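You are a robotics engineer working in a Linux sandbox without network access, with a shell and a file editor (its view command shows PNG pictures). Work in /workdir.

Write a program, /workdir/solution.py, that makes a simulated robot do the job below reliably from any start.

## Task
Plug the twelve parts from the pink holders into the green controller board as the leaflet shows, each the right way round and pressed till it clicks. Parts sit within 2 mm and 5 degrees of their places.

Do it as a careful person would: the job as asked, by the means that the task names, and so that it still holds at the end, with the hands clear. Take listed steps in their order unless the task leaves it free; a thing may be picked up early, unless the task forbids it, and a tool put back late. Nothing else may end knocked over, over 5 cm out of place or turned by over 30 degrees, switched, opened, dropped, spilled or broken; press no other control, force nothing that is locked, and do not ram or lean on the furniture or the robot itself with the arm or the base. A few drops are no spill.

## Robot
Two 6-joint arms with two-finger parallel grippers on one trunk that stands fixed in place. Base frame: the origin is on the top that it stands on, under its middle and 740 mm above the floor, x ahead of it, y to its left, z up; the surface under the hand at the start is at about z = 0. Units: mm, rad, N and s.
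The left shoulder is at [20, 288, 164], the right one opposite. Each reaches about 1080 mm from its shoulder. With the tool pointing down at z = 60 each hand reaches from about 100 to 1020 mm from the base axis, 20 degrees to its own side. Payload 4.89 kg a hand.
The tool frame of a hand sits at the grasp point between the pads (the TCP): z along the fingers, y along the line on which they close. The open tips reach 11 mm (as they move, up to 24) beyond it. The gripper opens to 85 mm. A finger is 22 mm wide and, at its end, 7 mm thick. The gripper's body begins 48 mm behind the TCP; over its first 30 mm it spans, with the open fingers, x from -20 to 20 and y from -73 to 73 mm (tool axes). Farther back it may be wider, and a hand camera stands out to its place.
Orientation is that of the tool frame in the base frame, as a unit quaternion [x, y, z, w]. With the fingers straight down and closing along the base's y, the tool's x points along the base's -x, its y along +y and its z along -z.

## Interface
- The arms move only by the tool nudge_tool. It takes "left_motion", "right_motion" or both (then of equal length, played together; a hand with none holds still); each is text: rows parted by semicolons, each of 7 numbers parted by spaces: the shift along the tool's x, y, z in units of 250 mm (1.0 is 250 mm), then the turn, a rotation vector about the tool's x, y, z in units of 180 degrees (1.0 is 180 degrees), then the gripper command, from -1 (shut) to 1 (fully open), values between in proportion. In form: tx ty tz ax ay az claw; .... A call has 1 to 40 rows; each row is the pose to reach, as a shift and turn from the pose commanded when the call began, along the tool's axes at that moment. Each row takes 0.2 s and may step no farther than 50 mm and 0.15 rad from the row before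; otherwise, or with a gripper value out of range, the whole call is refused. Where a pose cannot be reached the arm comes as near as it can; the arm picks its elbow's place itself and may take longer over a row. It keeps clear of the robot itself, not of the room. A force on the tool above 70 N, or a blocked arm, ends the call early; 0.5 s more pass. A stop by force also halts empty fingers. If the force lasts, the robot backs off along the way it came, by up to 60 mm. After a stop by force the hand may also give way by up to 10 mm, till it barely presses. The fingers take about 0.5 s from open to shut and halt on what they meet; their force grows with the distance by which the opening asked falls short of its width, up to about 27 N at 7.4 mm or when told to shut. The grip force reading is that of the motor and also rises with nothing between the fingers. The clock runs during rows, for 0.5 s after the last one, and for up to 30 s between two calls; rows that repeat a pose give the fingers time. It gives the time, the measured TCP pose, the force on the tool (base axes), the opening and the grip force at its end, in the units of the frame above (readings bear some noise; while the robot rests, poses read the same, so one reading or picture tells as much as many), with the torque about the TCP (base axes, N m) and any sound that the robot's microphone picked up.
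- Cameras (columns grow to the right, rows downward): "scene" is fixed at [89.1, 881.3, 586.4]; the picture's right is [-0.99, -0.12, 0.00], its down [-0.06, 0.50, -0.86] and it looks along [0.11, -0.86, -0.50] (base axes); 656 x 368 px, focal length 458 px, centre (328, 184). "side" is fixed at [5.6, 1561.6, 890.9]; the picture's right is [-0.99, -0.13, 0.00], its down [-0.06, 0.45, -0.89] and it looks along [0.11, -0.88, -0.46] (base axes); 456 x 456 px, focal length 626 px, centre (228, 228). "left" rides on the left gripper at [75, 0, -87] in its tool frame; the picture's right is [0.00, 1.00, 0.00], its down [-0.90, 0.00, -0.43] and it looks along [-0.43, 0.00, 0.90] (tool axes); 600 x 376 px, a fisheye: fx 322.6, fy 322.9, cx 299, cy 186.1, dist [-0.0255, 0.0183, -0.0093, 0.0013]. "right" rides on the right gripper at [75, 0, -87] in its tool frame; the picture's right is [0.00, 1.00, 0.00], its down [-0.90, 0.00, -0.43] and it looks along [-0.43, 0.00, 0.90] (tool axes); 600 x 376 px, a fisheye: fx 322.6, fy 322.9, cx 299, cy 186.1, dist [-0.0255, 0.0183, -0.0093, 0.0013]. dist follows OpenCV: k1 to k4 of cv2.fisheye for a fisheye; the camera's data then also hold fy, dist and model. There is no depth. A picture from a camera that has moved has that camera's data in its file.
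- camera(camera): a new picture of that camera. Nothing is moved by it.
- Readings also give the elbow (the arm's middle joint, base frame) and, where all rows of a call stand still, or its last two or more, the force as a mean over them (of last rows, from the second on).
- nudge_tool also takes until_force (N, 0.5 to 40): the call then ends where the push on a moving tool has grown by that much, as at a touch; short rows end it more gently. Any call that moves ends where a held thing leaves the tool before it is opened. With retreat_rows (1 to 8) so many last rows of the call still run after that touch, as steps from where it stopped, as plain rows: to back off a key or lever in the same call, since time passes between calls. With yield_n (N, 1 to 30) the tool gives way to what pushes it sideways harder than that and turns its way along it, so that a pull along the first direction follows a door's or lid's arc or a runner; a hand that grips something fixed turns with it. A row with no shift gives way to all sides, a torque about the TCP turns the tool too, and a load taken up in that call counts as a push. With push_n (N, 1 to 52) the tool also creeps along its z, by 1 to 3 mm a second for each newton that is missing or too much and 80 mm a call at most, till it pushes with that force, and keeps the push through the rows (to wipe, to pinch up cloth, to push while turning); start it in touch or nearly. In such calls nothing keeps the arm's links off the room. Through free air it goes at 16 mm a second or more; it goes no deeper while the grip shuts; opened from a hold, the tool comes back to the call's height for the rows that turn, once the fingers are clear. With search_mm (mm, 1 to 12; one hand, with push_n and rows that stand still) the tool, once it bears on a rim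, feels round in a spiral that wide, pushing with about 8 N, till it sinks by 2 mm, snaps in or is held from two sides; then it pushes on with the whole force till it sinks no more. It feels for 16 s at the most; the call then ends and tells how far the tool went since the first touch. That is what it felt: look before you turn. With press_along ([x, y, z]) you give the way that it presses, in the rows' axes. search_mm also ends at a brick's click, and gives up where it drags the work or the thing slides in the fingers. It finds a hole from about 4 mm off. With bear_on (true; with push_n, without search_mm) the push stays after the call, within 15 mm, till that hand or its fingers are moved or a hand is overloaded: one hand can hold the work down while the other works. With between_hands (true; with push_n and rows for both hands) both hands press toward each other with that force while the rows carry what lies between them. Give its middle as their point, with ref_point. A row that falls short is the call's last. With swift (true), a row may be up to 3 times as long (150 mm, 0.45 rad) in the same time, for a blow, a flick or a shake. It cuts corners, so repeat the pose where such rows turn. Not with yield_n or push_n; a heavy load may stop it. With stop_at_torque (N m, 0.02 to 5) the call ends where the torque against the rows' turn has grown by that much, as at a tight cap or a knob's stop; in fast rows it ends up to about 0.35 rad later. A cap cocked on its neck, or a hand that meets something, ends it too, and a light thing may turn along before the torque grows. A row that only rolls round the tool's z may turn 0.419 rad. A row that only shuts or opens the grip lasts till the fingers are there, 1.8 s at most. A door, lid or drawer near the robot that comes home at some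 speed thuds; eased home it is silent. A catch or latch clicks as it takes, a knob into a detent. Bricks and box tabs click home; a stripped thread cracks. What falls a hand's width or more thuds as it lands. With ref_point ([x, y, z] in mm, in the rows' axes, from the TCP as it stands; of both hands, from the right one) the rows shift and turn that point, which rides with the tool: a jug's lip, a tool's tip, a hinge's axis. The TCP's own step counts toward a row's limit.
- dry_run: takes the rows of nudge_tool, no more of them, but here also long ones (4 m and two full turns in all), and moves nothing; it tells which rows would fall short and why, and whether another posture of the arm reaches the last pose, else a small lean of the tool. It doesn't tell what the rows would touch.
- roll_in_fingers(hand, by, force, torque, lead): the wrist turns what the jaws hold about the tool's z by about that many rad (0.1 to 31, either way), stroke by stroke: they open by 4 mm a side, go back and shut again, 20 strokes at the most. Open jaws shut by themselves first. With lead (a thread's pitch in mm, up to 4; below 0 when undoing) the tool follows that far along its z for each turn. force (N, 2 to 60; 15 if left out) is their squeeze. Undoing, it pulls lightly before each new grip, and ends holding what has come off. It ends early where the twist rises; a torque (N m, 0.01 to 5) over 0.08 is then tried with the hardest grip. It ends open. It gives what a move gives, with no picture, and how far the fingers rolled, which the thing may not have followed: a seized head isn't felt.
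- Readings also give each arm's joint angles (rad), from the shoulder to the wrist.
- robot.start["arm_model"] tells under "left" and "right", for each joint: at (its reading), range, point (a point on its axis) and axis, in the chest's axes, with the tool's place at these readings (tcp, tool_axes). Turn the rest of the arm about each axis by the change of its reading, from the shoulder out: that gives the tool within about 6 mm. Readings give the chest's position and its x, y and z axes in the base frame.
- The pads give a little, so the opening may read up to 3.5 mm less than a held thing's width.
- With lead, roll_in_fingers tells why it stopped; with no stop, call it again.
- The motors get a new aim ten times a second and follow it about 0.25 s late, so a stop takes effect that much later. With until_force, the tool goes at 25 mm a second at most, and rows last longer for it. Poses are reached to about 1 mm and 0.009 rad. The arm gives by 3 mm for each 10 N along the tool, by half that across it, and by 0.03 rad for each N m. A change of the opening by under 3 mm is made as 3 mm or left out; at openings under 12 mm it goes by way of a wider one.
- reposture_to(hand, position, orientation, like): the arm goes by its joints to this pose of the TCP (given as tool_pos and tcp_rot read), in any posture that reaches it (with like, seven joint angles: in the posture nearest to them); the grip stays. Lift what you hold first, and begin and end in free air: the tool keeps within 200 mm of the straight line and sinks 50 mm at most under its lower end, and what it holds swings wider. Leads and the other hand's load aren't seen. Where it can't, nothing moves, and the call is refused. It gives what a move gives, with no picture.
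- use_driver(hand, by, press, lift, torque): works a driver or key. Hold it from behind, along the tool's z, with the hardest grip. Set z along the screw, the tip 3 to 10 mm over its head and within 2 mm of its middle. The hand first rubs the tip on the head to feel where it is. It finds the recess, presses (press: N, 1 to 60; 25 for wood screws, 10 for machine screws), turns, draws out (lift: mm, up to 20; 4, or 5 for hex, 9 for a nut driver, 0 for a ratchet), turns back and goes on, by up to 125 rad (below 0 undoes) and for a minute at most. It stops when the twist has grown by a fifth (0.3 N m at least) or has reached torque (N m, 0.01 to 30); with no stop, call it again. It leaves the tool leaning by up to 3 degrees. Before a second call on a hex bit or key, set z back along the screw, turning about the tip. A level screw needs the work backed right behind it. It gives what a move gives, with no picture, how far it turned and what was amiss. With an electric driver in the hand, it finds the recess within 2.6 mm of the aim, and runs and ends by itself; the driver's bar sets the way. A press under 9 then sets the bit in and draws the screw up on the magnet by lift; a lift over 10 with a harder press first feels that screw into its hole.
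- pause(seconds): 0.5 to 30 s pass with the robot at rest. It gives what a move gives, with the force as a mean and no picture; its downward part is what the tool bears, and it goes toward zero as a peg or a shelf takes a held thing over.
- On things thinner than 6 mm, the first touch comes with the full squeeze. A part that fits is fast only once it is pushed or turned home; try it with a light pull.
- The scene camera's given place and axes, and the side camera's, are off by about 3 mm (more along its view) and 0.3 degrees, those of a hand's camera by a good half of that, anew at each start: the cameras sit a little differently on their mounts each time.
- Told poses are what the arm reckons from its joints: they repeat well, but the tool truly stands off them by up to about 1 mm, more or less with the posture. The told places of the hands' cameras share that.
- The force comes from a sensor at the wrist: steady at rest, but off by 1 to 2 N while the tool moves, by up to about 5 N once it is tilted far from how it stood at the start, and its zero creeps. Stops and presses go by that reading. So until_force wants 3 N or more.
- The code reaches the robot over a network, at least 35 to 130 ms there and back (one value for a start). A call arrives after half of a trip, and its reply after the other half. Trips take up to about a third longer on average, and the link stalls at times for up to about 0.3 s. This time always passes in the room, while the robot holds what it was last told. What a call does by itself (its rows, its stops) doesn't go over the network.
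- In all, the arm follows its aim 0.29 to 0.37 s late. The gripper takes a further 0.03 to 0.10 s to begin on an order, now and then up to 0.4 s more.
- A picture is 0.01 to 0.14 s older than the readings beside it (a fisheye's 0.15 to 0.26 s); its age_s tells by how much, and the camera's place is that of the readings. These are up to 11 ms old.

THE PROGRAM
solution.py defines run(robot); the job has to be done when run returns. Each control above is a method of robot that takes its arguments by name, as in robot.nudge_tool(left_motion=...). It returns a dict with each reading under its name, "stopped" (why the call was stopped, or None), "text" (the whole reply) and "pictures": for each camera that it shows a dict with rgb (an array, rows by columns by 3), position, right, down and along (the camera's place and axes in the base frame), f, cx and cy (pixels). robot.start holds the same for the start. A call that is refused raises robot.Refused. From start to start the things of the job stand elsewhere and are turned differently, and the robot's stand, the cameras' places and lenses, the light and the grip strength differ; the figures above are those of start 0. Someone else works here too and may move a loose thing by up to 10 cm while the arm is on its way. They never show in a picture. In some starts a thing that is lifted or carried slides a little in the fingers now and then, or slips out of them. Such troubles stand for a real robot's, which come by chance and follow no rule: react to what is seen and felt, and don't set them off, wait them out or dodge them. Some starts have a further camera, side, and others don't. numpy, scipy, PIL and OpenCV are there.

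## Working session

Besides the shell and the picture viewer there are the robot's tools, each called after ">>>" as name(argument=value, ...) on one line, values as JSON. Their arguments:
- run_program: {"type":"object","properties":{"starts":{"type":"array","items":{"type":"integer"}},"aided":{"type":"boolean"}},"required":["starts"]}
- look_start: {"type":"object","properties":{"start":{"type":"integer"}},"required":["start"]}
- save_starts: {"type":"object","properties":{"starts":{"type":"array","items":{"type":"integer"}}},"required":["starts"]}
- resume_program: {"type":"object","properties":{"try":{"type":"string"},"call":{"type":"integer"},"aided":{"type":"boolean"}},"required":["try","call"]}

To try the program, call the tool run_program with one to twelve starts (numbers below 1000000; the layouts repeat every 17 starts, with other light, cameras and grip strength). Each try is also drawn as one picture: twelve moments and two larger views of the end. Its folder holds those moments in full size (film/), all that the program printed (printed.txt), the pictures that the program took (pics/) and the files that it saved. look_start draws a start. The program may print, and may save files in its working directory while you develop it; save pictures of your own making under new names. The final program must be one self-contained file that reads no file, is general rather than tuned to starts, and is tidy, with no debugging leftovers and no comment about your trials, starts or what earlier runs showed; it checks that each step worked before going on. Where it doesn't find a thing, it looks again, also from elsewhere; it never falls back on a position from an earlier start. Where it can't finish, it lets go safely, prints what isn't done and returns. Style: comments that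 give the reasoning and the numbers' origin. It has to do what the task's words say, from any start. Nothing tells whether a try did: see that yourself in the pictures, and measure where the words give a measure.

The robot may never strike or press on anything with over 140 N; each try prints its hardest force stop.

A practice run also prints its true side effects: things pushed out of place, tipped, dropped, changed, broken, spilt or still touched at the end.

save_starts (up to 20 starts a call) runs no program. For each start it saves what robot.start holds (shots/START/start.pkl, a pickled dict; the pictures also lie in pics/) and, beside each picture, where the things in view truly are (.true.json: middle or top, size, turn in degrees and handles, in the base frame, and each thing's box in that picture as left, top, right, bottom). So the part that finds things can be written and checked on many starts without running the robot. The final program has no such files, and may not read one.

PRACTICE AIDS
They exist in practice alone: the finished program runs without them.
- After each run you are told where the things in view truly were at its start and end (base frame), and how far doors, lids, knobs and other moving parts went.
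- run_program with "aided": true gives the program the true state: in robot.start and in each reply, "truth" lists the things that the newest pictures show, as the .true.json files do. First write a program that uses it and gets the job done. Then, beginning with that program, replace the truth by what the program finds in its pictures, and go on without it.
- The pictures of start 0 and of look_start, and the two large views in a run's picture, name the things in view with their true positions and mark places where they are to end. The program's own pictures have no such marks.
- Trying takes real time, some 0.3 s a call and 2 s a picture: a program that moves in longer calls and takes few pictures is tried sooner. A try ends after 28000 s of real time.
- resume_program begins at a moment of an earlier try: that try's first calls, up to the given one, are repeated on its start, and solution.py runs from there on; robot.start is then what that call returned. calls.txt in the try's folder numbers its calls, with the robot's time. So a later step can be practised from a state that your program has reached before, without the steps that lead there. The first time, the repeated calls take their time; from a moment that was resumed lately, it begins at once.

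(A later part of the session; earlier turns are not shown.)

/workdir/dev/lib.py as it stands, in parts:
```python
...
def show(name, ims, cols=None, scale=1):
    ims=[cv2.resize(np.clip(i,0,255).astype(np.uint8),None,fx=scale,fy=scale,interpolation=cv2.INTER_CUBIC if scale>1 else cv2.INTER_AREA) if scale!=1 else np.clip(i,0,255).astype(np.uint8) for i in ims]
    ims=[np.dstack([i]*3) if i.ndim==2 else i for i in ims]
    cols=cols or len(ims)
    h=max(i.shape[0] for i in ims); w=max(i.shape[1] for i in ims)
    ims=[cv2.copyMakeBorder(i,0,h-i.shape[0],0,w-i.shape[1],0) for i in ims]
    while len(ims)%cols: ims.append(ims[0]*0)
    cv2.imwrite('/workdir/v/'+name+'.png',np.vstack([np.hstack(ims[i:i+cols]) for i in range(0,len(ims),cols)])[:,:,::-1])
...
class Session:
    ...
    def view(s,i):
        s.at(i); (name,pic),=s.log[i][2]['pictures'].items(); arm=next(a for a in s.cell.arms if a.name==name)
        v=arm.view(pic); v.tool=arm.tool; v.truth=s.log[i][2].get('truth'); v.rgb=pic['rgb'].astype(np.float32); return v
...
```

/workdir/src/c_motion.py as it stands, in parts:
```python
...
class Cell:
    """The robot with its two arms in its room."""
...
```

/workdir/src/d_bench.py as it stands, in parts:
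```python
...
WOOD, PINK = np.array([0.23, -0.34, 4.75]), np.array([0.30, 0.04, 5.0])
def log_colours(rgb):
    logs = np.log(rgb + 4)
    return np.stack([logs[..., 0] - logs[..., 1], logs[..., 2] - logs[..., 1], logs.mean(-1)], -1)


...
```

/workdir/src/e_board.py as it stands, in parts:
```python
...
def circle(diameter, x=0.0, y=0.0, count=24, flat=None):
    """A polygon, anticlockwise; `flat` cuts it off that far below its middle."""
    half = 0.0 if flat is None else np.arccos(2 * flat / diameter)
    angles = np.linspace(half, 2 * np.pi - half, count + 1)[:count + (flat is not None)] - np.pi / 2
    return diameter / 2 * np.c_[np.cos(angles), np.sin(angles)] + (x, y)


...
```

```bash
cd /workdir; cat src/i_grips.py
```

```text
# ---------------------------------------------------------------- choosing grips

PAD_WIDTH, PAD_LENGTH = 22.0, 36.0
HOVER = 45.0      # how far over a grip the hand stops to look, and how far it lifts
# The costs in this section only rank the ways to go on; a plain grip from above costs about 2.
SETTING_DOWN, STANDING_UP = 2.0, 9.0


def headings(shape):
    """The turns about a part's axis at which its body offers two opposite sides."""
    return np.linspace(0, 2 * np.pi, 12 if shape.is_round else 4, endpoint=False)


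def clamps(shape):
    """A part's pairs of opposite faces: the pose of their middle (y across them), points on them, their distance."""
    grid = np.mgrid[-20:20:0.7, -20:20:0.7].reshape(2, -1).T      # about half a square mm each
    for heading in headings(shape):
        along, half = shape.half if abs(np.cos(heading)) > 0.5 else shape.half[::-1]
        # A round body gives each pad a line to press on; it holds as well as a strip 14 mm wide.
        face = grid[(np.abs(grid) < (7 if shape.is_round else along, (shape.top - shape.bottom) / 2)).all(1)]
        face = at_height(face * (1 / 7 if shape.is_round else 1, 1), 0)[:, (0, 2, 1)]
        yield pose(turn('z', heading), UP * (shape.bottom + shape.top) / 2), face, 2 * half
    # A part that lies where the fingers can't get at its sides is taken by its top and its foot.
    ends = grid[shape.inside(at_height(grid, 1.2)) & shape.inside(at_height(grid, shape.height - 1.2))]
    for axes in turn('x', (-np.pi / 2, np.pi / 2)):
        yield pose(axes, shape.middle), at_height(ends, 0) @ axes, shape.height


class Grips:
    """Ways to hold a part by two opposite faces: tool poses in its frame, widths, and costs.

    The lean is the angle between the fingers and the part's axis. Grips of one family differ only in
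    where the pads sit.
    """

    def __init__(self, shape):
        rows, slants = [], turn('y', rad([-8, 8, -22, 22, *range(-165, 181, 15)])) @ DOWN
        for family, ((middle, face, width), axes) in enumerate(itertools.product(clamps(shape), slants)):
            x, _, z = (face @ axes).T
            for aside in (0, -5, 5, -10, 10):
                between = np.abs(x - aside) < PAD_WIDTH / 2
                for depth in (3.2, 4.5, 6.5, 8, 10.5, 13, 16) if between.any() else ():
                    tip = z[between].min() - 0.25 + depth
                    touched = face[between & (z < tip) & (z > tip - PAD_LENGTH)]
                    area = 0.5 * len(touched)
                    if area > 25 and tip < z.max() + 8:
                        cost = 200 / area + 8 / depth + (touched[:, 0].mean() / 5) ** 2 + abs(aside) / 8
                        rows.append((middle @ pose(axes, axes @ (aside, 0, tip - tip_reach(width))), width, cost, family))
        self.tools, self.widths, self.costs, self.families = map(np.array, zip(*rows))
        self.leans = np.arccos(-self.tools[:, 2, 2].clip(-1, 1))
        self.costs += 3 * (np.abs(self.tools[:, 2, 1]) > 0.5)      # a top and a foot are no smooth faces

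    def best(self, costs, most):
        """The cheapest grip of each of the cheapest families."""
        order = np.argsort(costs)[:np.isfinite(costs).sum()]
        return order[np.sort(np.unique(self.families[order], return_index=True)[1])][:most]


class SkewGrips(Grips):
    """Grips across a part's corners, for one that lies where no two opposite faces can be got at.

    It turns as the pads shut, so that these only serve to fetch it to a better place.
    """

    def __init__(self, part):
        yaws, leans, rolls, asides, depths = np.array(list(itertools.product(
            rad(range(0, 360, 15)), rad(range(-60, 61, 15)), rad([0, -20, 20]), (0, 5, 9), (-1, 3, 6)))).T
        shape = part.shape
        axes = part.pose[:3, :3].T @ turn('z', yaws) @ turn('y', leans) @ turn('x', rolls) @ DOWN
        closing = axes[..., 1]
        across = (shape.hull - shape.middle) @ closing.T
        self.widths = 3 * np.ceil(np.ptp(across, axis=0) / 3)
        # The fingertips go `depths` beyond the part's middle; leaning ones take it nearer to their lower edge.
        shifts = np.c_[asides * np.sign(leans), (across.min(0) + across.max(0)) / 2, depths - tip_reach(self.widths)]
        self.tools = pose(axes, shape.middle + (axes @ shifts[..., None])[..., 0])
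        # The more skew and the shallower a grip is, the likelier the pads squeeze the part out.
        square = np.maximum(np.abs(closing).max(1), length(closing[:, :2]) * shape.is_round)
        self.costs = (np.arccos(square.clip(max=1)) / rad(13)) ** 2 + (6 - depths) ** 2 / 10 + (asides / 5) ** 2
        self.families = np.arange(len(axes)) // 9


GRIPS = {kind: Grips(shape) for kind, shape in SHAPES.items()}


def hover_over(tools, height=HOVER):
    """The tool drawn back the steepest way along which the pads keep their planes."""
    closing = tools[..., :3, 1]
    return shifted(tools, height * unit(UP - closing * closing[..., 2:]))


def slant_costs(tools):
    """The more a hand slants, the nearer its body comes to the bench; beyond 66 degrees it lies on it."""
    down, roll = -tools[..., 2, 2], np.abs(tools[..., 2, 1])
    return np.where((down > 0.4) & (roll < 0.6), 3 * (1 - down) + 6 * roll ** 2, np.inf)


def room_costs(room, tools, widths, play):
    """How near fingers that open by `play` a side come to things on the bench; inf where they would touch."""
    costs = np.zeros(len(tools))
    for width in np.unique(widths):
        for gap, height in ((width + 2 * play, 0), (width, 0), (width + 2 * play, 8), (width + 2 * play, 20)):
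            outline = hand_points(gap)
            for some in batches(np.nonzero(np.isfinite(costs) & (widths == width))[0], 500):
                points = place(hover_over(tools[some], height), outline)
                cells = FINE.index(points)
                # Only the fingertips may come as near as a millimetre.
                over = points[..., 2] - np.where(outline[:, 2] < -20, 6, 1)
                worry = (room.wary[cells] + 0.5 - over).max(1).clip(0, 4) * 0.7
                costs[some] = np.where((over > room.near[cells]).all(1), np.maximum(costs[some], worry), np.inf)
    return costs


def arm_costs(arm, tools):
    """What it takes the arm to come down to each of the tool poses; inf where it can't."""
    joints = joints_for(arm.side, np.array([tools, hover_over(tools), shifted(tools, HOVER * UP)]))
    costs = np.full(len(tools), np.inf)
    for some in batches(np.nonzero(np.ptp(joints, axis=0).max(-1) < 0.6)[0], 200):
        clearance = arm.own_clearance(joints[:, some]).min(0)
        some, clearance = some[clearance > 0], clearance[clearance > 0]
        if len(some):
            rooms = np.min([arm.cell.room_at_parks(arm, angles[some]) for angles in joints[:2]], 0)
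            clearance = np.minimum(clearance, rooms.max(1))
            costs[some] = np.where(clearance > 0, 2.5 * np.exp(-clearance.clip(0) / 8), np.inf)
    return costs


class Move:
    """One pick and where it leads: into the socket, or to a better place on the bench."""

    def __init__(self, cost, arm, grips, index, goal, plugs):
        self.cost, self.arm, self.index, self.goal, self.plugs = cost, arm, index, goal, plugs
        self.grips, self.grip, self.width = grips, grips.tools[index], grips.widths[index]
        self.is_skew = isinstance(grips, SkewGrips)
        self.play = 5.0      # by how much the fingers open round the part, on each side


class Planner:
    """Finds the best way to bring a part to one of its seats, or nearer to that by way of a spot on the bench."""

    def __init__(self, cell, part, seats, spots):
        self.cell, self.part, self.seats, self.spots = cell, part, seats, np.array(spots)
        self.grips = grips = GRIPS[part.kind]
        # Leaning grips push less straight, so they are for what can't be done otherwise.
        self.plugging = np.tile(np.where(grips.leans < rad(46), (grips.leans / rad(11)) ** 2, np.inf), (len(seats), 1))
        self.by_arm = {arm: np.full(grips.families.max() + 1, np.inf) for arm in cell.arms}
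        for seat, costs in zip(seats, self.plugging):
            some = np.isfinite(costs)
            costs[some] += room_costs(cell.room, seat @ grips.tools[some], grips.widths[some], 3.5)
            some = grips.best(costs + grips.costs, 200)
            for arm, families in self.by_arm.items():
                np.minimum.at(families, grips.families[some], arm_costs(arm, seat @ grips.tools[some]))

    def picking_costs(self):
        """For each grip the cost of taking the part with it, and by how much the fingers can open round it."""
        grips, tools = self.grips, self.part.pose @ self.grips.tools
        costs = grips.costs + slant_costs(tools)
        for tool in self.part.failed:
            miss = offset(tool, tools)
            costs += 5 * np.exp(-(length(miss[:, :3]) / 6) ** 2 - (length(miss[:, 3:]) / 0.4) ** 2)
        some, plays = np.isfinite(costs), np.full(len(costs), 5.0)
        wide, narrow = (room_costs(self.cell.room, tools[some], grips.widths[some], play) for play in (5, 2.5))
        costs[some] += np.minimum(wide, narrow + 2)
        plays[some] = np.where(wide <= narrow + 2, 5, 2.5)
        return costs, plays

    def resting_poses(self, face):
        """The part on the bench at each of the spots, turned by `face` and then every way round."""
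        shape = self.part.shape
        rotations = turn('z', np.arange(12) * np.pi / 6) @ face
        poses = pose(rotations, self.spots[:, None] - rotations @ shape.middle).reshape(-1, 4, 4)
        poses[:, 2, 3] -= place(poses, shape.hull)[..., 2].min(1)
        return poses

    def on_bare_bench(self, where, costs):
        """The costs of the grips, with their slant at this pose; inf for those that would touch the bench."""
        tools = where @ self.grips.tools
        costs = costs + slant_costs(tools)
        for width in np.unique(self.grips.widths):
            some = np.isfinite(costs) & (self.grips.widths == width)
            lowest = (tools[some, 2, :3] @ hand_points(width).T).min(1) + tools[some, 2, 3]
            costs[some] += np.where(lowest > 1, 0, np.inf)
        return costs

    def onward_costs(self, poses):
        """What is still to do from each resting pose: a pick that plugs the part in, or that stands it up."""
        grips, least = self.grips, np.full(len(poses), np.inf)
        for arm in self.cell.arms:
            later = self.plugging.min(0) + self.by_arm[arm][grips.families]
            if poses[0, 2, 2] < 0.5:
                later = np.minimum(later, np.where(grips.leans < rad(46), STANDING_UP, np.inf))
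            costs = self.on_bare_bench(poses[0], grips.costs + later)
            for grip in grips.best(costs, 16):
                some = least > costs[grip] + 0.5
                least[some] = np.minimum(least[some], costs[grip] + arm_costs(arm, poses[some] @ grips.tools[grip]))
        return least

    def cheapest(self, best, picks, grips, goals, costs, plugs):
        """Of the moves with these grips, goals and costs so far, the best if it beats `best`; else that."""
        for arm, picking in picks(grips).items():
            totals = costs + picking
            for some in batches(np.argsort(totals), 150):
                some = some[totals[some] < (best.cost if best else np.inf)]
                if not len(some):
                    break
                tools = goals[some] @ self.grips.tools[grips[some]]
                totals[some] += arm_costs(arm, tools)
                if not plugs:
                    totals[some] += room_costs(self.cell.room, tools, self.grips.widths[grips[some]], 5)
                i = some[totals[some].argmin()]
                if totals[i] < (best.cost if best else np.inf):
                    best = Move(totals[i], arm, self.grips, grips[i], goals[i], plugs)
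        return best

    def set_down(self, best, picks, picking):
        shape = self.part.shape
        for face in [np.eye(3), *turn('x', np.pi / 2) @ turn('z', headings(shape))] if len(self.spots) else ():
            poses = self.resting_poses(face)
            # A part that stands on a narrow foot may topple.
            wobble = 8 * face[2, 2] * (np.abs(shape.blocks[1][0][:, 1]).max() < 2)
            costs = self.on_bare_bench(poses[0], picking + SETTING_DOWN + wobble)
            grips = self.grips.best(costs, 30)
            if len(grips) and (not best or costs[grips[0]] + (1 if face[2, 2] > 0.5 else 6) < best.cost):
                costs = np.add.outer(costs[grips], self.onward_costs(poses) + 0.1 * (np.arange(len(poses)) // 12))
                best = self.cheapest(best, picks, np.repeat(grips, len(poses)), np.tile(poses, (len(grips), 1, 1)),
                                     costs.ravel(), False)
        return best

    def fetch(self, where, picks, picking):
        """The best move to one of the spots that leaves the part the same way up as at this pose."""
        if not len(self.spots):
            return None
        some = np.nonzero(np.isfinite(picking))[0]
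        in_reach = picking.copy()
        in_reach[some] += np.min(list(picks(some).values()), 0)
        poses, grips = self.resting_poses(where[:3, :3]), self.grips.best(in_reach, 60)
        costs = np.add.outer(picking[grips], 0.1 * (np.arange(len(poses)) // 12))
        return self.cheapest(None, picks, np.repeat(grips, len(poses)), np.tile(poses, (len(grips), 1, 1)),
                             costs.ravel(), False)

    def next_move(self):
        """None if the part can't be gripped as it lies."""
        def picks(grips):
            distinct, back = np.unique(grips, return_inverse=True)
            return {arm: arm_costs(arm, self.part.pose @ self.grips.tools[distinct])[back] for arm in self.cell.arms}

        best = None
        picking, plays = self.picking_costs()
        for seat, costs in zip(self.seats, self.plugging + picking):
            grips = self.grips.best(costs, 200)
            best = self.cheapest(best, picks, grips, np.tile(seat, (len(grips), 1, 1)), costs[grips], True)
        best = self.set_down(best, picks, picking) or self.fetch(self.part.pose, picks, picking)
        if not best:
            self.grips = SkewGrips(self.part)
            picking, plays = self.picking_costs()
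            best = self.fetch(self.part.pose, picks, picking)
        if best:
            best.play = plays[best.index]
        return best

    def put_away(self, move):
        """The best way to set down a part that is already held."""
        def picks(_):
            return {move.arm: 0}

        self.grips, picking = move.grips, np.where(np.arange(len(move.grips.costs)) == move.index, 0, np.inf)
        best = None if move.is_skew else self.set_down(None, picks, picking)
        best = best or self.fetch(move.goal, picks, picking)
        if best is None:
            raise Trouble(f'no place for the {self.part.kind}')
        return best


def handiest(cell, part, costs, tools, ends):
    """Of several strokes with shut fingers, the arm and the number of the best."""
    costs = costs + room_costs(cell.room, tools, np.zeros(len(tools)), 0)
    costs = np.array([costs + np.maximum(arm_costs(arm, tools), arm_costs(arm, ends))
                      + 0.01 * length(offset(arm.tool, tools) * (0.1, 0.1, 0.1, 9, 9, 9)) for arm in cell.arms])
    if not np.isfinite(costs.min()):
        raise Stuck(f'no way to get at the {part.kind}')
    arm, best = np.unravel_index(costs.argmin(), costs.shape)
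    return cell.arms[arm], best


def plan_press(cell, part):
    """The arm and the tool pose with which shut fingers touch the middle of the part's top."""
    yaws, leans = np.array(list(itertools.product(rad(np.arange(0, 360, 30)), rad([0, -10, 10, -20, 20, -30, 30])))).T
    axes = part.pose[:3, :3] @ turn('z', yaws) @ turn('y', leans) @ DOWN
    # Leaning fingers touch with their lower edge.
    edges = np.c_[-PAD_WIDTH / 2 * np.sign(leans), 0 * leans, np.full(len(leans), tip_reach(0))]
    tools = pose(axes, place(part.pose, part.shape.height * UP[None]) - (axes @ edges[..., None])[..., 0])
    arm, best = handiest(cell, part, (leans / rad(11)) ** 2, tools, tools)
    return arm, tools[best]


def plan_shove(cell, part, target):
    """The arm, and the tool poses between which shut fingers push the part along, rather towards the target."""
    ways, yaws, leans, depths = np.array(list(itertools.product(
        rad(np.arange(0, 360, 30)), rad([0, 90, 180, 270]), rad(range(-60, 61, 15)), (4, 7, 12)))).T
    pushes, axes = turn('z', ways)[..., 0], turn('z', ways + yaws) @ turn('y', leans) @ DOWN
    hull = place(part.pose, part.shape.hull) - part.middle
    tips = box((-PAD_WIDTH / 2, -9, -12), (PAD_WIDTH / 2, 9, 0)) @ axes.swapaxes(1, 2)
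    behind = (hull @ pushes.T).min(0) - (tips @ pushes[..., None]).max((1, 2)) - 3
    over = hull[:, 2].max() - depths - tips[..., 2].min(1)
    tools = pose(axes, part.middle + behind[:, None] * pushes + np.outer(over, UP) - tip_reach(0) * axes[..., 2])
    ends = shifted(tools, 33 * pushes)
    # A little chance keeps it from repeating a push that does nothing.
    towards = pushes @ unit(target - part.middle)
    costs = np.where(towards > -0.3, 12 / depths + (leans / rad(20)) ** 2 - 2 * towards, np.inf)
    arm, best = handiest(cell, part, costs + np.repeat(2 * cell.random.random(12), len(costs) // 12), tools, ends)
    return arm, tools[best], ends[best]
```

```bash
cd /workdir; cat src/k_handling.py; cat dev/lib.py dev/r_wrap.py
```

```text
# ---------------------------------------------------------------- handling the parts

PUSH = 30.0      # N; the stiffest plugs take 24


def in_tool_axes(tool, sizes):
    """The freedom, for Search.improve, of shifts and turns of these sizes along the tool's axes."""
    return np.kron(np.eye(2), tool[:3, :3]) * sizes


def come_over(arm, tool, hover):
    arm.cell.make_way(arm, joints_for(arm.side, np.array([tool, hover])))
    arm.go(hover)


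def push_down(arm, tools, force, **options):
    arm.play(tools, push_n=force, press_along=list(-arm.tool[2, :3]), **options)


class Hand:
    """One arm's work on one part, from the pick to letting go."""

    def __init__(self, scene, part, index, move):
        self.scene, self.cell, self.part, self.index = scene, scene.cell, part, index
        self.move, self.arm = move, move.arm
        self.source = part.pose
        self.held = None      # the part's pose in the tool frame
        self.low = False      # whether the fingers are down among the things
        self.misfit = False
        print(f'   move {move.arm.name} cost {move.cost:.1f} plugs {move.plugs}{" SKEW" * move.is_skew} width {move.width} play {move.play} lean %.0f tilt %.0f goal tilt %.0f' % tuple(np.degrees(np.arccos(-T[2, 2].clip(-1, 1))) for T in (move.grip, part.pose @ move.grip, move.goal @ move.grip)), move.goal[:3, 3].round())  #DEV

    def work(self):
        """Makes the move; True if the part has clicked home. Whatever happens, the hand ends empty and clear."""
        try:
            self.pick()
            if self.move.plugs:
                return self.plug()
            self.set_down(self.move.goal)
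            return False
        except Trouble as trouble:  #DEV:        except Trouble:
            print('   recover from:', trouble)  #DEV
            self.recover()
            raise

    def last_look(self):
        """The part may have been moved meanwhile, and from here the arm's own errors are those of the grip."""
        part = self.part
        search = Search(part.shape, [self.arm.look()], part.middle)
        where = search.improve(search.improve(part.pose[None], search.CLOSE, 1, LEVEL * 0.7), search.FINE, 1, LEVEL)[0]
        miss = offset(part.pose, where)
        print(f'   hover {search.sharpness(where):.2f} {miss * (1, 1, 1, 57, 57, 57)}')  #DEV
        if search.sharpness(where) > 0.2 and length(miss[:3]) < 6 and length(miss[3:]) < 0.2:
            # One view tells a round part's spin less well than the views before did.
            part.pose = nudged(part.pose, miss * (1, 1, 1, 1, 1, 0.4 if part.shape.is_round else 1))
        elif len(part.failed) < 3:      # after that, close looks have confirmed it often enough
            raise Trouble(f'the {part.kind} has moved')

    def pick(self):
        arm, part, move = self.arm, self.part, self.move
        tool = part.pose @ move.grip
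        part.failed.append(tool)
        self.scene.map_heights()
        arm.set_opening(max(move.width + 2 * move.play, 45))      # wide enough to see between the fingers
        come_over(arm, tool, hover_over(tool))
        part.examined = False
        self.last_look()
        self.source, tool = part.pose, part.pose @ move.grip
        arm.opening, self.low = move.width + 2 * move.play, True
        arm.reach(hover_over(tool, 30))
        arm.slide(tool, until_force=7)
        print('   down', offset(tool, arm.tool).round(2), self.cell.readings['stopped'])  #DEV
        if length(offset(tool, arm.tool)[:3]) > 2:
            raise Trouble(f'the fingers met something beside the {part.kind}')
        arm.set_opening(0)
        print(f'   gap {arm.gap:.1f} of {move.width} force', arm.reading('force'), arm.reading('grasp_force'))  #DEV
        self.check_grip()
        # The pads have centred and squared it.
        self.held = inverse(arm.tool) @ part.pose
        self.held[1, 3], self.held[:3, :3] = inverse(move.grip)[1, 3], move.grip[:3, :3].T
        arm.load = place(self.held, part.shape.hull)
        self.scene.map_heights(without=part)
        self.lift()
        self.check_grip()
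        part.failed.clear()

    def check_grip(self, too_wide=2.0):
        # The pads give, so the opening may read up to 3.5 mm less than the width. In a skew grip the part turns.
        if not (6 if self.move.is_skew else self.move.width - 3.5) < self.arm.gap < self.move.width + too_wide:
            raise Trouble(f'the fingers stand {self.arm.gap:.0f} mm apart, which is not the {self.part.kind}')

    def lift(self):
        self.arm.reach(shifted(self.arm.tool, HOVER * UP), 10)
        self.low = False

    def measure_hold(self, view):
        """Finds how the part sits in the fingers: it may have slid along the pads or turned between them."""
        shape, tool = self.part.shape, self.arm.tool
        expected = tool @ self.held
        middle = place(expected, shape.middle[None])[0]

        def prior(poses):
            miss = offset(expected, poses)
            return -0.025 * np.log1p(np.c_[length(miss[:, :3]) / 2, length(miss[:, 3:]) / 0.08] ** 2).sum(1)

        # One view doesn't tell distance, so the depth in the fingers is left as it was gripped.
        search, freedom = Search(shape, [view], middle, prior), in_tool_axes(tool, (1, 0.6, 0, 0, 1, 0))
        steps = [(x, 0, 0, 0, angle, 0) for x in range(-6, 9) for angle in rad(range(-24, 25, 6))]
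        poses = stepped(expected, shape.middle, steps @ in_tool_axes(tool, 1).T)
        poses = search.improve(np.r_[expected[None], search.distinct(poses, search.CLOSE, 6)], search.CLOSE, 3, freedom)
        where = search.improve(poses, search.FINE, 1, freedom)[0]
        # A part that has slid down looks as if it were off to one side; what exceeds the grip's 1 mm is taken as such.
        shift, sight = place(where, shape.middle[None])[0] - middle, unit(middle - view.eye)
        falling = sight * sight[2] - UP
        slid = max(shift @ unit(falling) - 1, 0) / max(length(falling), 0.3)
        if slid > 0.5:
            where = search.improve(shifted(where, sight * slid / max(-sight[2], 0.5))[None], search.FINE, 1, freedom)[0]
        print(f'   held {search.sharpness(where):.2f} slid {slid:.1f}', (place(where, shape.middle[None])[0] - middle) @ tool[:3, :3], np.degrees(Rotation.from_matrix(where[:3, :3] @ expected[:3, :3].T).as_rotvec() @ tool[:3, :3]).round(1))  #DEV
        if search.sharpness(where) > 0.15:
            self.held = inverse(tool) @ where
            self.arm.load = place(self.held, shape.hull)

    def carry(self, goal):
        """Brings the part to 20 mm over the goal, and returns a view from there."""
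        arm, tool = self.arm, goal @ inverse(self.held)
        come_over(arm, tool, shifted(tool, HOVER * UP))
        self.low = True
        arm.slide(shifted(tool, 20 * UP), until_force=7)
        self.check_grip(np.inf)
        if arm.tool[2, 3] > tool[2, 3] + 23:
            self.scene.busy.append(goal[:3, 3])
            raise Trouble(f'something is in the way of the {self.part.kind}')
        view = arm.look()
        self.measure_hold(view)
        view.cover(place(arm.tool @ self.held, self.part.shape.hull), 3)
        return view

    def let_go(self, play):
        arm = self.arm
        if self.held is not None:
            self.part.pose = arm.tool @ self.held
            self.part.refuted = self.part.pose if self.misfit else None
        self.held, arm.load = None, np.zeros((0, 3))
        arm.set_opening(min(max(arm.gap, self.move.width) + 2 * play, 85))
        if self.low:
            arm.reach(hover_over(arm.tool), 10)
            self.low = False

    def set_down(self, goal, wherever=False):
        self.carry(goal)
        arm, tool = self.arm, goal @ inverse(self.held)
        if not arm.slide(shifted(tool, 5 * UP), until_force=5)['stopped']:
            arm.slide(shifted(tool, -8 * UP), 1.5, until_force=4)
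        print('   set down', (arm.tool[:3, 3] - tool[:3, 3]).round(1), arm.reading('force'))  #DEV
        self.check_grip(np.inf)
        if arm.tool[2, 3] > tool[2, 3] + 8 and not wherever:      # the thinnest part is 9 mm thick
            self.scene.busy.append(goal[:3, 3])
            raise Trouble(f'something lies where the {self.part.kind} was to go')
        self.let_go(5)

    def plug(self):
        arm, scene, part = self.arm, self.scene, self.part
        board = scene.board_as_seen(self.carry(self.move.goal), self.index)
        seat = board @ inverse(scene.board) @ self.move.goal
        tool = seat @ inverse(self.held)
        entry = SHAFT_TOP - RIM_TOP if part.kind == 'knob' else part.shape.bottom
        arm.reach(shifted(tool, (entry + 2.5) * UP))
        self.check_grip()
        print('   aim', (arm.tool[:3, 3] - tool[:3, 3]).round(2))  #DEV
        clicks = self.cell.clicks

        def stands_proud():      # a plug that doesn't fit stops 5 mm short or more
            print('   push', (arm.tool[:3, 3] - tool[:3, 3]).round(2), arm.reading('force'), self.cell.readings.get('heard'), [v for k, v in self.cell.readings.items() if 'first touch' in k], (self.cell.readings['stopped'] or '')[30:90])  #DEV
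            return self.cell.clicks == clicks and arm.tool[2, 3] > tool[2, 3] + 2.5

        push_down(arm, [arm.tool] * 5, PUSH, search_mm=3)
        if part.shape.is_round and stands_proud():
            # The pads don't square a round part, so its key may be a few degrees off: it is twisted to and fro.
            angles = rad([0, 4, -4, 8, -8, 12, -12])
            for start, end in zip(angles, angles[1:]):
                twists = np.outer(np.r_[np.linspace(0, end - start, 8), [end - start] * 3], (0, 0, 0, 0, 0, 1))
                push_down(arm, stepped(arm.tool, place(self.held, part.shape.middle[None])[0], twists), PUSH / 2)
                if not stands_proud():
                    break
            if self.cell.clicks == clicks:
                push_down(arm, [arm.tool] * 8, PUSH)
        if stands_proud():
            self.misfit = True
            raise Trouble(f"the {part.kind} doesn't go in")
        self.let_go(3.5)
        if self.cell.clicks > clicks:
            part.pose = self.move.goal
        return self.cell.clicks > clicks

    def recover(self):
        """Puts down what is still held, at last where it came from, and clears the fingers."""
        arm, part = self.arm, self.part
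        for tries_left in range(4, -1, -1):
            if self.held is None or arm.gap < 1.5:
                break
            try:
                if self.low:
                    self.lift()
                if tries_left > 1:
                    self.set_down(self.scene.planner(part, self.index).put_away(self.move).goal)
                else:
                    self.set_down(self.source, wherever=True)
            except Trouble as trouble:  #DEV:            except Trouble:
                print('   recover again:', trouble)  #DEV
                continue
        slipped = self.held is not None
        if slipped and arm.gap > 1.5:      # it can't be taken anywhere, so it goes straight down till it rests
            arm.slide(shifted(arm.tool, -UP * arm.tool[2, 3]), until_force=5)
            self.low = True
        try:
            self.let_go(self.move.play)
        finally:
            if slipped:
                self.scene.lose(part)


def press_home(scene, part, seat):
    """Presses with shut fingers on a part that stands in its socket; True if it is then home."""
    cell = scene.cell
    part.pose, part.pressed, part.examined = seat, True, False
    scene.map_heights(without=part)
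    arm, tool = plan_press(cell, part)
    scene.map_heights()
    arm.set_opening(0)
    come_over(arm, tool, shifted(tool, HOVER * UP))
    clicks = cell.clicks
    try:
        arm.reach(shifted(tool, 12 * UP))
        push_down(arm, [arm.tool] * 14, PUSH + 5)
        print('   press', (arm.tool[:3, 3] - tool[:3, 3]).round(2), arm.reading('force'), cell.readings.get('heard'))  #DEV
        # One that doesn't click now has clicked before, if it is as low as its seat.
        return cell.clicks > clicks or arm.tool[2, 3] < tool[2, 3] + 1.5
    finally:
        arm.reach(shifted(tool, HOVER * UP))


def shove(scene, part):
    """Gives a part that no grip gets at a gentle push, so that it comes to lie otherwise."""
    scene.map_heights()
    part.examined, part.cornered = False, True
    arm, tool, end = plan_shove(scene.cell, part, (scene.free_spots(part.middle) + [scene.board[:3, 3]])[0])
    part.cornered = False
    print('   shove', arm.name, tool[:3, 3].round(), end[:3, 3].round())  #DEV
    arm.set_opening(0)
    come_over(arm, tool, shifted(tool, HOVER * UP))
    try:
        if not arm.slide(tool, until_force=5)['stopped']:
            arm.slide(end, until_force=7)
            way = (arm.tool - tool)[:3, 3] * (1, 1, 0)
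            part.pose = shifted(part.pose, 0.85 * way)      # the fingers start a few mm short of it
            arm.slide(shifted(arm.tool, -3 * unit(way)))
    finally:
        arm.reach(shifted(arm.tool, HOVER * UP))
import glob, pickle, sys, time, os, re
for _f in sorted(glob.glob('/workdir/src/[a-y]_*.py')):
    exec(compile(open(_f).read(), _f, 'exec'))
np.set_printoptions(precision=2, suppress=True, linewidth=200)
sys.path.insert(0, '/workdir/dev')
def show(name, ims, cols=None, scale=1):
    ims=[cv2.resize(np.clip(i,0,255).astype(np.uint8),None,fx=scale,fy=scale,interpolation=cv2.INTER_CUBIC if scale>1 else cv2.INTER_AREA) if scale!=1 else np.clip(i,0,255).astype(np.uint8) for i in ims]
    ims=[np.dstack([i]*3) if i.ndim==2 else i for i in ims]
    cols=cols or len(ims)
    h=max(i.shape[0] for i in ims); w=max(i.shape[1] for i in ims)
    ims=[cv2.copyMakeBorder(i,0,h-i.shape[0],0,w-i.shape[1],0) for i in ims]
    while len(ims)%cols: ims.append(ims[0]*0)
    cv2.imwrite('/workdir/v/'+name+'.png',np.vstack([np.hstack(ims[i:i+cols]) for i in range(0,len(ims),cols)])[:,:,::-1])
class Replay:
    """stands in for the robot: gives the readings of a log"""
    class Refused(Exception): pass
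    def __init__(s,log): s.start=log[0][2]
def load_views(run, mounts=None):
    """(tag, arm, view, truth) for each picture of a logged run"""
    log=pickle.load(open(f'/workdir/runs/{run}/log.pkl','rb')); rob=Replay(log); cell=Cell(rob); out=[]
    for tag,k,r in log:
        if 'left_tool_pos' in r: cell.readings=r
        for name,pic in r.get('pictures',{}).items():
            if name in SIDES:
                arm=next(a for a in cell.arms if a.name==name)
                rob.camera=lambda camera,r=r: r
                v=arm.look(); v.tool=arm.tool; v.gap=arm.gap
            else:
                v=View(pic); cell.mask_robot(v)
            v.tag=tag; v.name=name; v.truth=r.get('truth'); out.append(v)
    return cell,out
def ortho(v,G):
    px=v.project(G); return sample(v.rgb,px), v.shows(px)&((G-v.eye)@v.pose[:3,2]>0)
from truth import NAMES
def crop(v,c,size=50,px=200,up=None):
    """virtual pinhole view at point c"""
    z=unit(c-v.eye); x=unit(np.cross(z,up if up is not None else -v.pose[:3,1])); y=np.cross(z,x)
    g=(np.arange(px)-px/2+.5)*size/px
    G=c+g[None,:,None]*x+g[:,None,None]*y; p=v.project(G).astype(np.float32)
    return cv2.remap(v.rgb,p[...,0],p[...,1],cv2.INTER_CUBIC), (lambda P: (lambda Q: np.stack([Q@x,Q@y],-1)*px/size+px/2-.5)(v.eye+(P-v.eye)*(length(c-v.eye)/((P-v.eye)@z))[...,None]-c))
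def part_sets(V):
    out={}
    for v in V:
        m=re.search(r'part (\w+) (-?\d+) (-?\d+)',v.tag)
        if m:
            c=np.array([float(m[2]),float(m[3])]); T=[t for t in v.truth if t['name'] in NAMES and length(t['centre'][:2]-c)<6]
            e=out.setdefault(m[0],[m[1],None,[]]); e[2].append(v)
            if T: e[1]=T[0]
    return [e for e in out.values() if e[1]]
RUNS=['015_start%d'%s for s in (18,19,24,26,31,33)]
def prepared(run, verbose=False):
    cell,V=load_views(run); b=Bench(); casts={}
    for v in V:
        if v.name=='side': continue
        casts[v.name]=balance(v,casts.get(v.name))
        if 'part' not in v.tag and 'board' not in v.tag: b.add(v)
    g=[T for T in b.rectangles(b.green,BOARD_HALF) if T[0,3]<600][0]
    B=[v for v in V if 'board' in v.tag]; T=rough_board(min(B,key=lambda v:length(v.eye-g[:3,3])),g)
    B+=[v for v in V if 'survey' in v.tag]
    T,share=fit_board(B,T,(5,5,.3,.03),[a.mount for a in cell.arms],reaches=(5,4,3,2,2,1.5,1.5))
    if verbose:
        print(run,T[:3,3],np.degrees(np.arctan2(T[1,0],T[0,0])).round(2),round(share,2),*[a.mount*(1,1,1,57.3,57.3,57.3) for a in cell.arms])
        print('   ',*[ (lambda r:f'{v.name[0]} {offset(T,r[0])[[0,1]]} {r[1]:.2f}')(fit_board([v],T,(3,3,.01,.01))) for v in B[:6]])
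    b.board=T; b.update(); return cell,V,b
def fatten(v):
    if not hasattr(v,'smooth'):
        v.rgb=v.rgb.astype(np.float32); v.smooth=cv2.GaussianBlur(v.rgb,(0,0),0.7); v.colours=(log_colours(v.smooth)+v.cast).astype(np.float32)
    return v
def dataset(run):
    return pickle.load(open(f'/tmp/{run}.pkl','rb'))
def overlay(v,shape,T,c,size=52,px=200):
    im,pr=crop(v,c,size,px); im=im.clip(0,255).astype(np.uint8).copy()
    s=((v.eye-place(T,shape.middle[None])[0])@T[:3,:3]@SIGHTS.T).argmax()
    for p in pr(place(T,shape.edge_points[shape.edge_weights[s]>0])): cv2.circle(im,tuple(np.rint(p*4).astype(int)),2,(0,255,255),-1,cv2.LINE_AA,2)
    m=(shape.print_weights[s]>0)&(np.abs(shape.pattern)>.62)
    for p in pr(place(T,shape.print_points[m])).astype(int):
        if 0<=p.min() and p.max()<px: im[p[1],p[0]]=(255,0,255)
    return im
def describe(T): return np.degrees(np.arctan2(T[1,0],T[0,0])), np.degrees(np.arccos(T[2,2].clip(-1,1)))
from logs import records
class Session:
    """a logged run: views by call number, with the mounts and the board fitted as in the run"""
    def __init__(s,run):
        s.run=run; s.log=records(run); s.rob=Replay(s.log); s.cell=Cell(s.rob)
        for arm in s.cell.arms: arm.frame=arm.view(s.log[0][2]['pictures'][arm.name])
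        f=f'/tmp/sess_{run}.pkl'
        if not os.path.exists(f):
            b=Bench(); S=[s.view(i) for i in s.calls('map_bench/see/look')][:9]; B=[s.view(i) for i in s.calls('measure_board/see/look')]
            for v in S: b.add(v)
            g=[T for T in b.rectangles(b.green,BOARD_HALF) if T[0,3]<600][0]
            T,share=fit_board(B+S,rough_board(min(B,key=lambda v:length(v.eye-g[:3,3])),g),(5,5,.3,.03),[a.mount for a in s.cell.arms],reaches=(5,4,3,2,2,1.5,1.5))
            pickle.dump((T,[a.mount for a in s.cell.arms]),open(f,'wb'))
        s.board,m=pickle.load(open(f,'rb'))
        for a,x in zip(s.cell.arms,m): a.mount[:]=x
    def calls(s,tag): return [i for i,(n,k,r) in enumerate(s.log) if tag in n]
    def at(s,i):
        s.cell.readings=next(r for n,k,r in s.log[i::-1] if 'left_tool_pos' in r)
    def view(s,i):
        s.at(i); (name,pic),=s.log[i][2]['pictures'].items(); arm=next(a for a in s.cell.arms if a.name==name)
        v=arm.view(pic); v.tool=arm.tool; v.truth=s.log[i][2].get('truth'); v.rgb=pic['rgb'].astype(np.float32); return v
def rebuilt(S,upto=10**6):
    """the Scene of a logged run, with its map and board"""
    b=Bench(); calls=[i for i in S.calls('map_bench/see/look') if i<upto]
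    for i in calls[:9]: b.add(S.view(i))
    S.at(0); f=View(S.log[0][2]['pictures']['scene']); S.cell.mask_robot(f); balance(f); b.add(f)
    for arm in S.cell.arms: b.add(arm.frame)
    b.board=S.board; b.update(); sc=Scene(S.cell); sc.bench=b; sc.board=S.board; S.cell.room=b.room(); sc.map_heights(); return sc


import pickle, time, resource, builtins, sys, traceback
np.set_printoptions(precision=2, suppress=True, linewidth=200)
_T0=time.time()
_out=open('out.txt','w')
def print(*a): 
    builtins.print(f'[{len(Logged.log)-1}]',*a,file=_out,flush=True)
_NAMES={'radio card':'radio','processor module':'cpu','display module':'display','buzzer':'buzzer','motor driver':'motor','tilt sensor':'tilt','speed knob':'knob','terminal block':'terminal','fuse':'fuse','relay':'relay'}
class Logged:
    """dev: records every call"""
    log=[]; truth=[]
    def __init__(s, robot):
        s.r=robot; s.start=robot.start; s.Refused=robot.Refused; s.f=open('log.pkl','wb'); s.add('start',{},robot.start)
    def add(s,name,k,r):
        s.log.append(0); r=dict(r)
        if name not in('start','camera'): r.pop('pictures',None)
        else: Logged.truth=r.get('truth') or []
        if r.get('heard') and 'snap' not in str(r['heard']): print('   HEARD',r['heard'])
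        if r.get('stopped') and not any(w in r['stopped'] for w in('it sank','as much as was asked')): print('   STOPPED',r['stopped'][:200])
        pickle.dump((name+':'+'/'.join(f.name for f in traceback.extract_stack()[-8:-2] if f.name not in('act','play','run','_run','<module>','_examine')),k,r),s.f); s.f.flush()
    def __getattr__(s, name):
        f=getattr(s.r,name)
        def call(**k):
            if time.time()-_T0>2700: raise SystemExit('watchdog')
            r=f(**k); s.add(name,k,r); return r
        return call
_old_examine=Scene.examine
def _examine(self,part,*a):
    _old_examine(self,part,*a)
    near=[t for t in Logged.truth if t['name'] in _NAMES and (length(t['centre'][:2]-part.middle[:2])<20 or not part.examined and _NAMES[t['name']]==part.kind)]
    if Logged.truth: print('      truth',[(_NAMES[t['name']],t['centre'],t['yaw'],t['tilt']) for t in near])
Scene.examine=_examine
_run=run
def run(robot):
    t0=time.time()
    try: _run(Logged(robot))
    except BaseException: print(traceback.format_exc()); raise
    finally: print('real',round(time.time()-t0),'cpu',round(time.process_time()),'MB',resource.getrusage(0).ru_maxrss//1024)
```

```bash
cd /workdir; cat > dev/t_hue.py <<'EOF'
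from lib import *
class Rob:
    class Refused(Exception): pass
ims=[]
for s,name in [(114,'right'),(306,'left'),(302,'left'),(353,'left'),(347,'left'),(300,'left')]:
    rob=Rob(); rob.start=pickle.load(open(f'shots/{s}/start.pkl','rb')); cell=Cell(rob)
    arm=next(a for a in cell.arms if a.name==name); v=arm.view(rob.start['pictures'][name])
    c=log_colours(v.smooth)[v.clear>0]
    H,_,_=np.histogram2d(-c[:,1],c[:,0],bins=150,range=((-.4,.8),(-.4,.8)))
    h=cv2.resize((np.log1p(H)/np.log1p(H.max())*255).astype(np.uint8),(376,376),interpolation=cv2.INTER_NEAREST); h=np.dstack([h]*3)
    f=lambda p:(int((p[0]+.4)/1.2*376),int((-p[1]+.4)/1.2*376))
    cv2.circle(h,f((0,0)),3,(0,255,0),-1); cv2.circle(h,f(WOOD),4,(255,255,0),1); cv2.circle(h,f(WOOD+arm.cast),4,(255,0,0),1)
    ims.append(np.hstack([rob.start['pictures'][name]['rgb'],h]))
show('hue',ims,2,.8)
EOF
python dev/t_hue.py; cat src/a_geometry.py | sed -n 60,146p
```

```text
def wrap(angle, about=0.0):
    return (angle - about + np.pi) % (2 * np.pi) - np.pi + about


def batches(items, size):
    return [items[start:start + size] for start in range(0, len(items), size)]


def box(low, high):
    return np.array(list(itertools.product(*zip(low, high))), float)


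inverse = np.linalg.inv
rad = np.radians
UP = np.array([0.0, 0.0, 1.0])
DOWN = np.diag([-1.0, 1.0, -1.0])      # fingers straight down, closing along y


def sample(image, pixels):
    """Bilinear values of a float picture at pixels (... x 2)."""
    flat = pixels.reshape(-1, 2).astype(np.float32)
    rows = np.zeros((-(-len(flat) // 1024) * 1024 or 1024, 2), np.float32)      # remap wants a 2-D map
    rows[:len(flat)] = flat
    values = cv2.remap(image, rows.reshape(-1, 1024, 2), None, cv2.INTER_LINEAR, borderMode=cv2.BORDER_REPLICATE)
    return values.reshape((-1,) + image.shape[2:])[:len(flat)].reshape(pixels.shape[:-1] + image.shape[2:])


class View:
    """A picture with its camera; `clear` marks the pixels that the robot itself doesn't cover."""

    def __init__(self, picture, mount=None):
        self.smooth = cv2.GaussianBlur(picture['rgb'].astype(np.float32), (0, 0), 0.7)
        axes = np.array([picture['right'], picture['down'], picture['along']], float).T
        self.told = pose(Rotation.from_matrix(axes).as_matrix(), picture['position'])
        self.mount = np.zeros(6) if mount is None else mount      # shared by all views of one camera
        self.focal = np.array([picture['f'], picture.get('fy', picture['f'])])
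        self.centre = np.array([picture['cx'], picture['cy']])
        self.dist = picture.get('dist')
        self.clear = np.ones(self.smooth.shape[:2], np.uint8)

    @property
    def pose(self):
        return nudged(self.told, self.mount)

    @property
    def eye(self):
        return self.pose[:3, 3]

    def lens(self, points):
        """Pixels of points given in the camera's frame."""
        if self.dist is None:
            return self.focal * points[..., :2] / np.maximum(points[..., 2:], 1e-3) + self.centre
        radius = np.hypot(points[..., 0], points[..., 1]) + 1e-9
        angle = np.minimum(np.arctan2(radius, points[..., 2]), 1.5)
        bent = angle * np.polyval(np.r_[self.dist[::-1], 1], angle * angle)
        return self.focal * points[..., :2] * (bent / radius)[..., None] + self.centre

    def project(self, points):
        camera = self.pose
        return self.lens((points - camera[:3, 3]) @ camera[:3, :3])

    def rays(self, pixels):
        """Unit directions of pixels in the base frame."""
        flat = (pixels - self.centre) / self.focal
        if self.dist is None:
            local = unit(np.concatenate([flat, np.ones_like(flat[..., :1])], -1))
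        else:
            bent = angle = length(flat)[..., None]
            for _ in range(3):
                angle = bent / np.polyval(np.r_[self.dist[::-1], 1], angle * angle)
            local = np.concatenate([unit(flat) * np.sin(angle), np.cos(angle)], -1)
        return local @ self.pose[:3, :3].T

    def shows(self, pixels):
        height, width = self.clear.shape
        column, row = np.rint(pixels[..., 0]).astype(int), np.rint(pixels[..., 1]).astype(int)
        inside = (column > 0) & (column < width - 1) & (row > 0) & (row < height - 1)
        return inside & (self.clear[row.clip(0, height - 1), column.clip(0, width - 1)] > 0)

    def cover(self, points, margin=0):
        """Marks the convex hull of the points as hidden."""
        hull = cv2.convexHull(np.rint(self.project(points)).astype(np.int32))
        cv2.fillConvexPoly(self.clear, hull, 0)
        if margin:
            cv2.polylines(self.clear, [hull], True, 0, 2 * margin)
```

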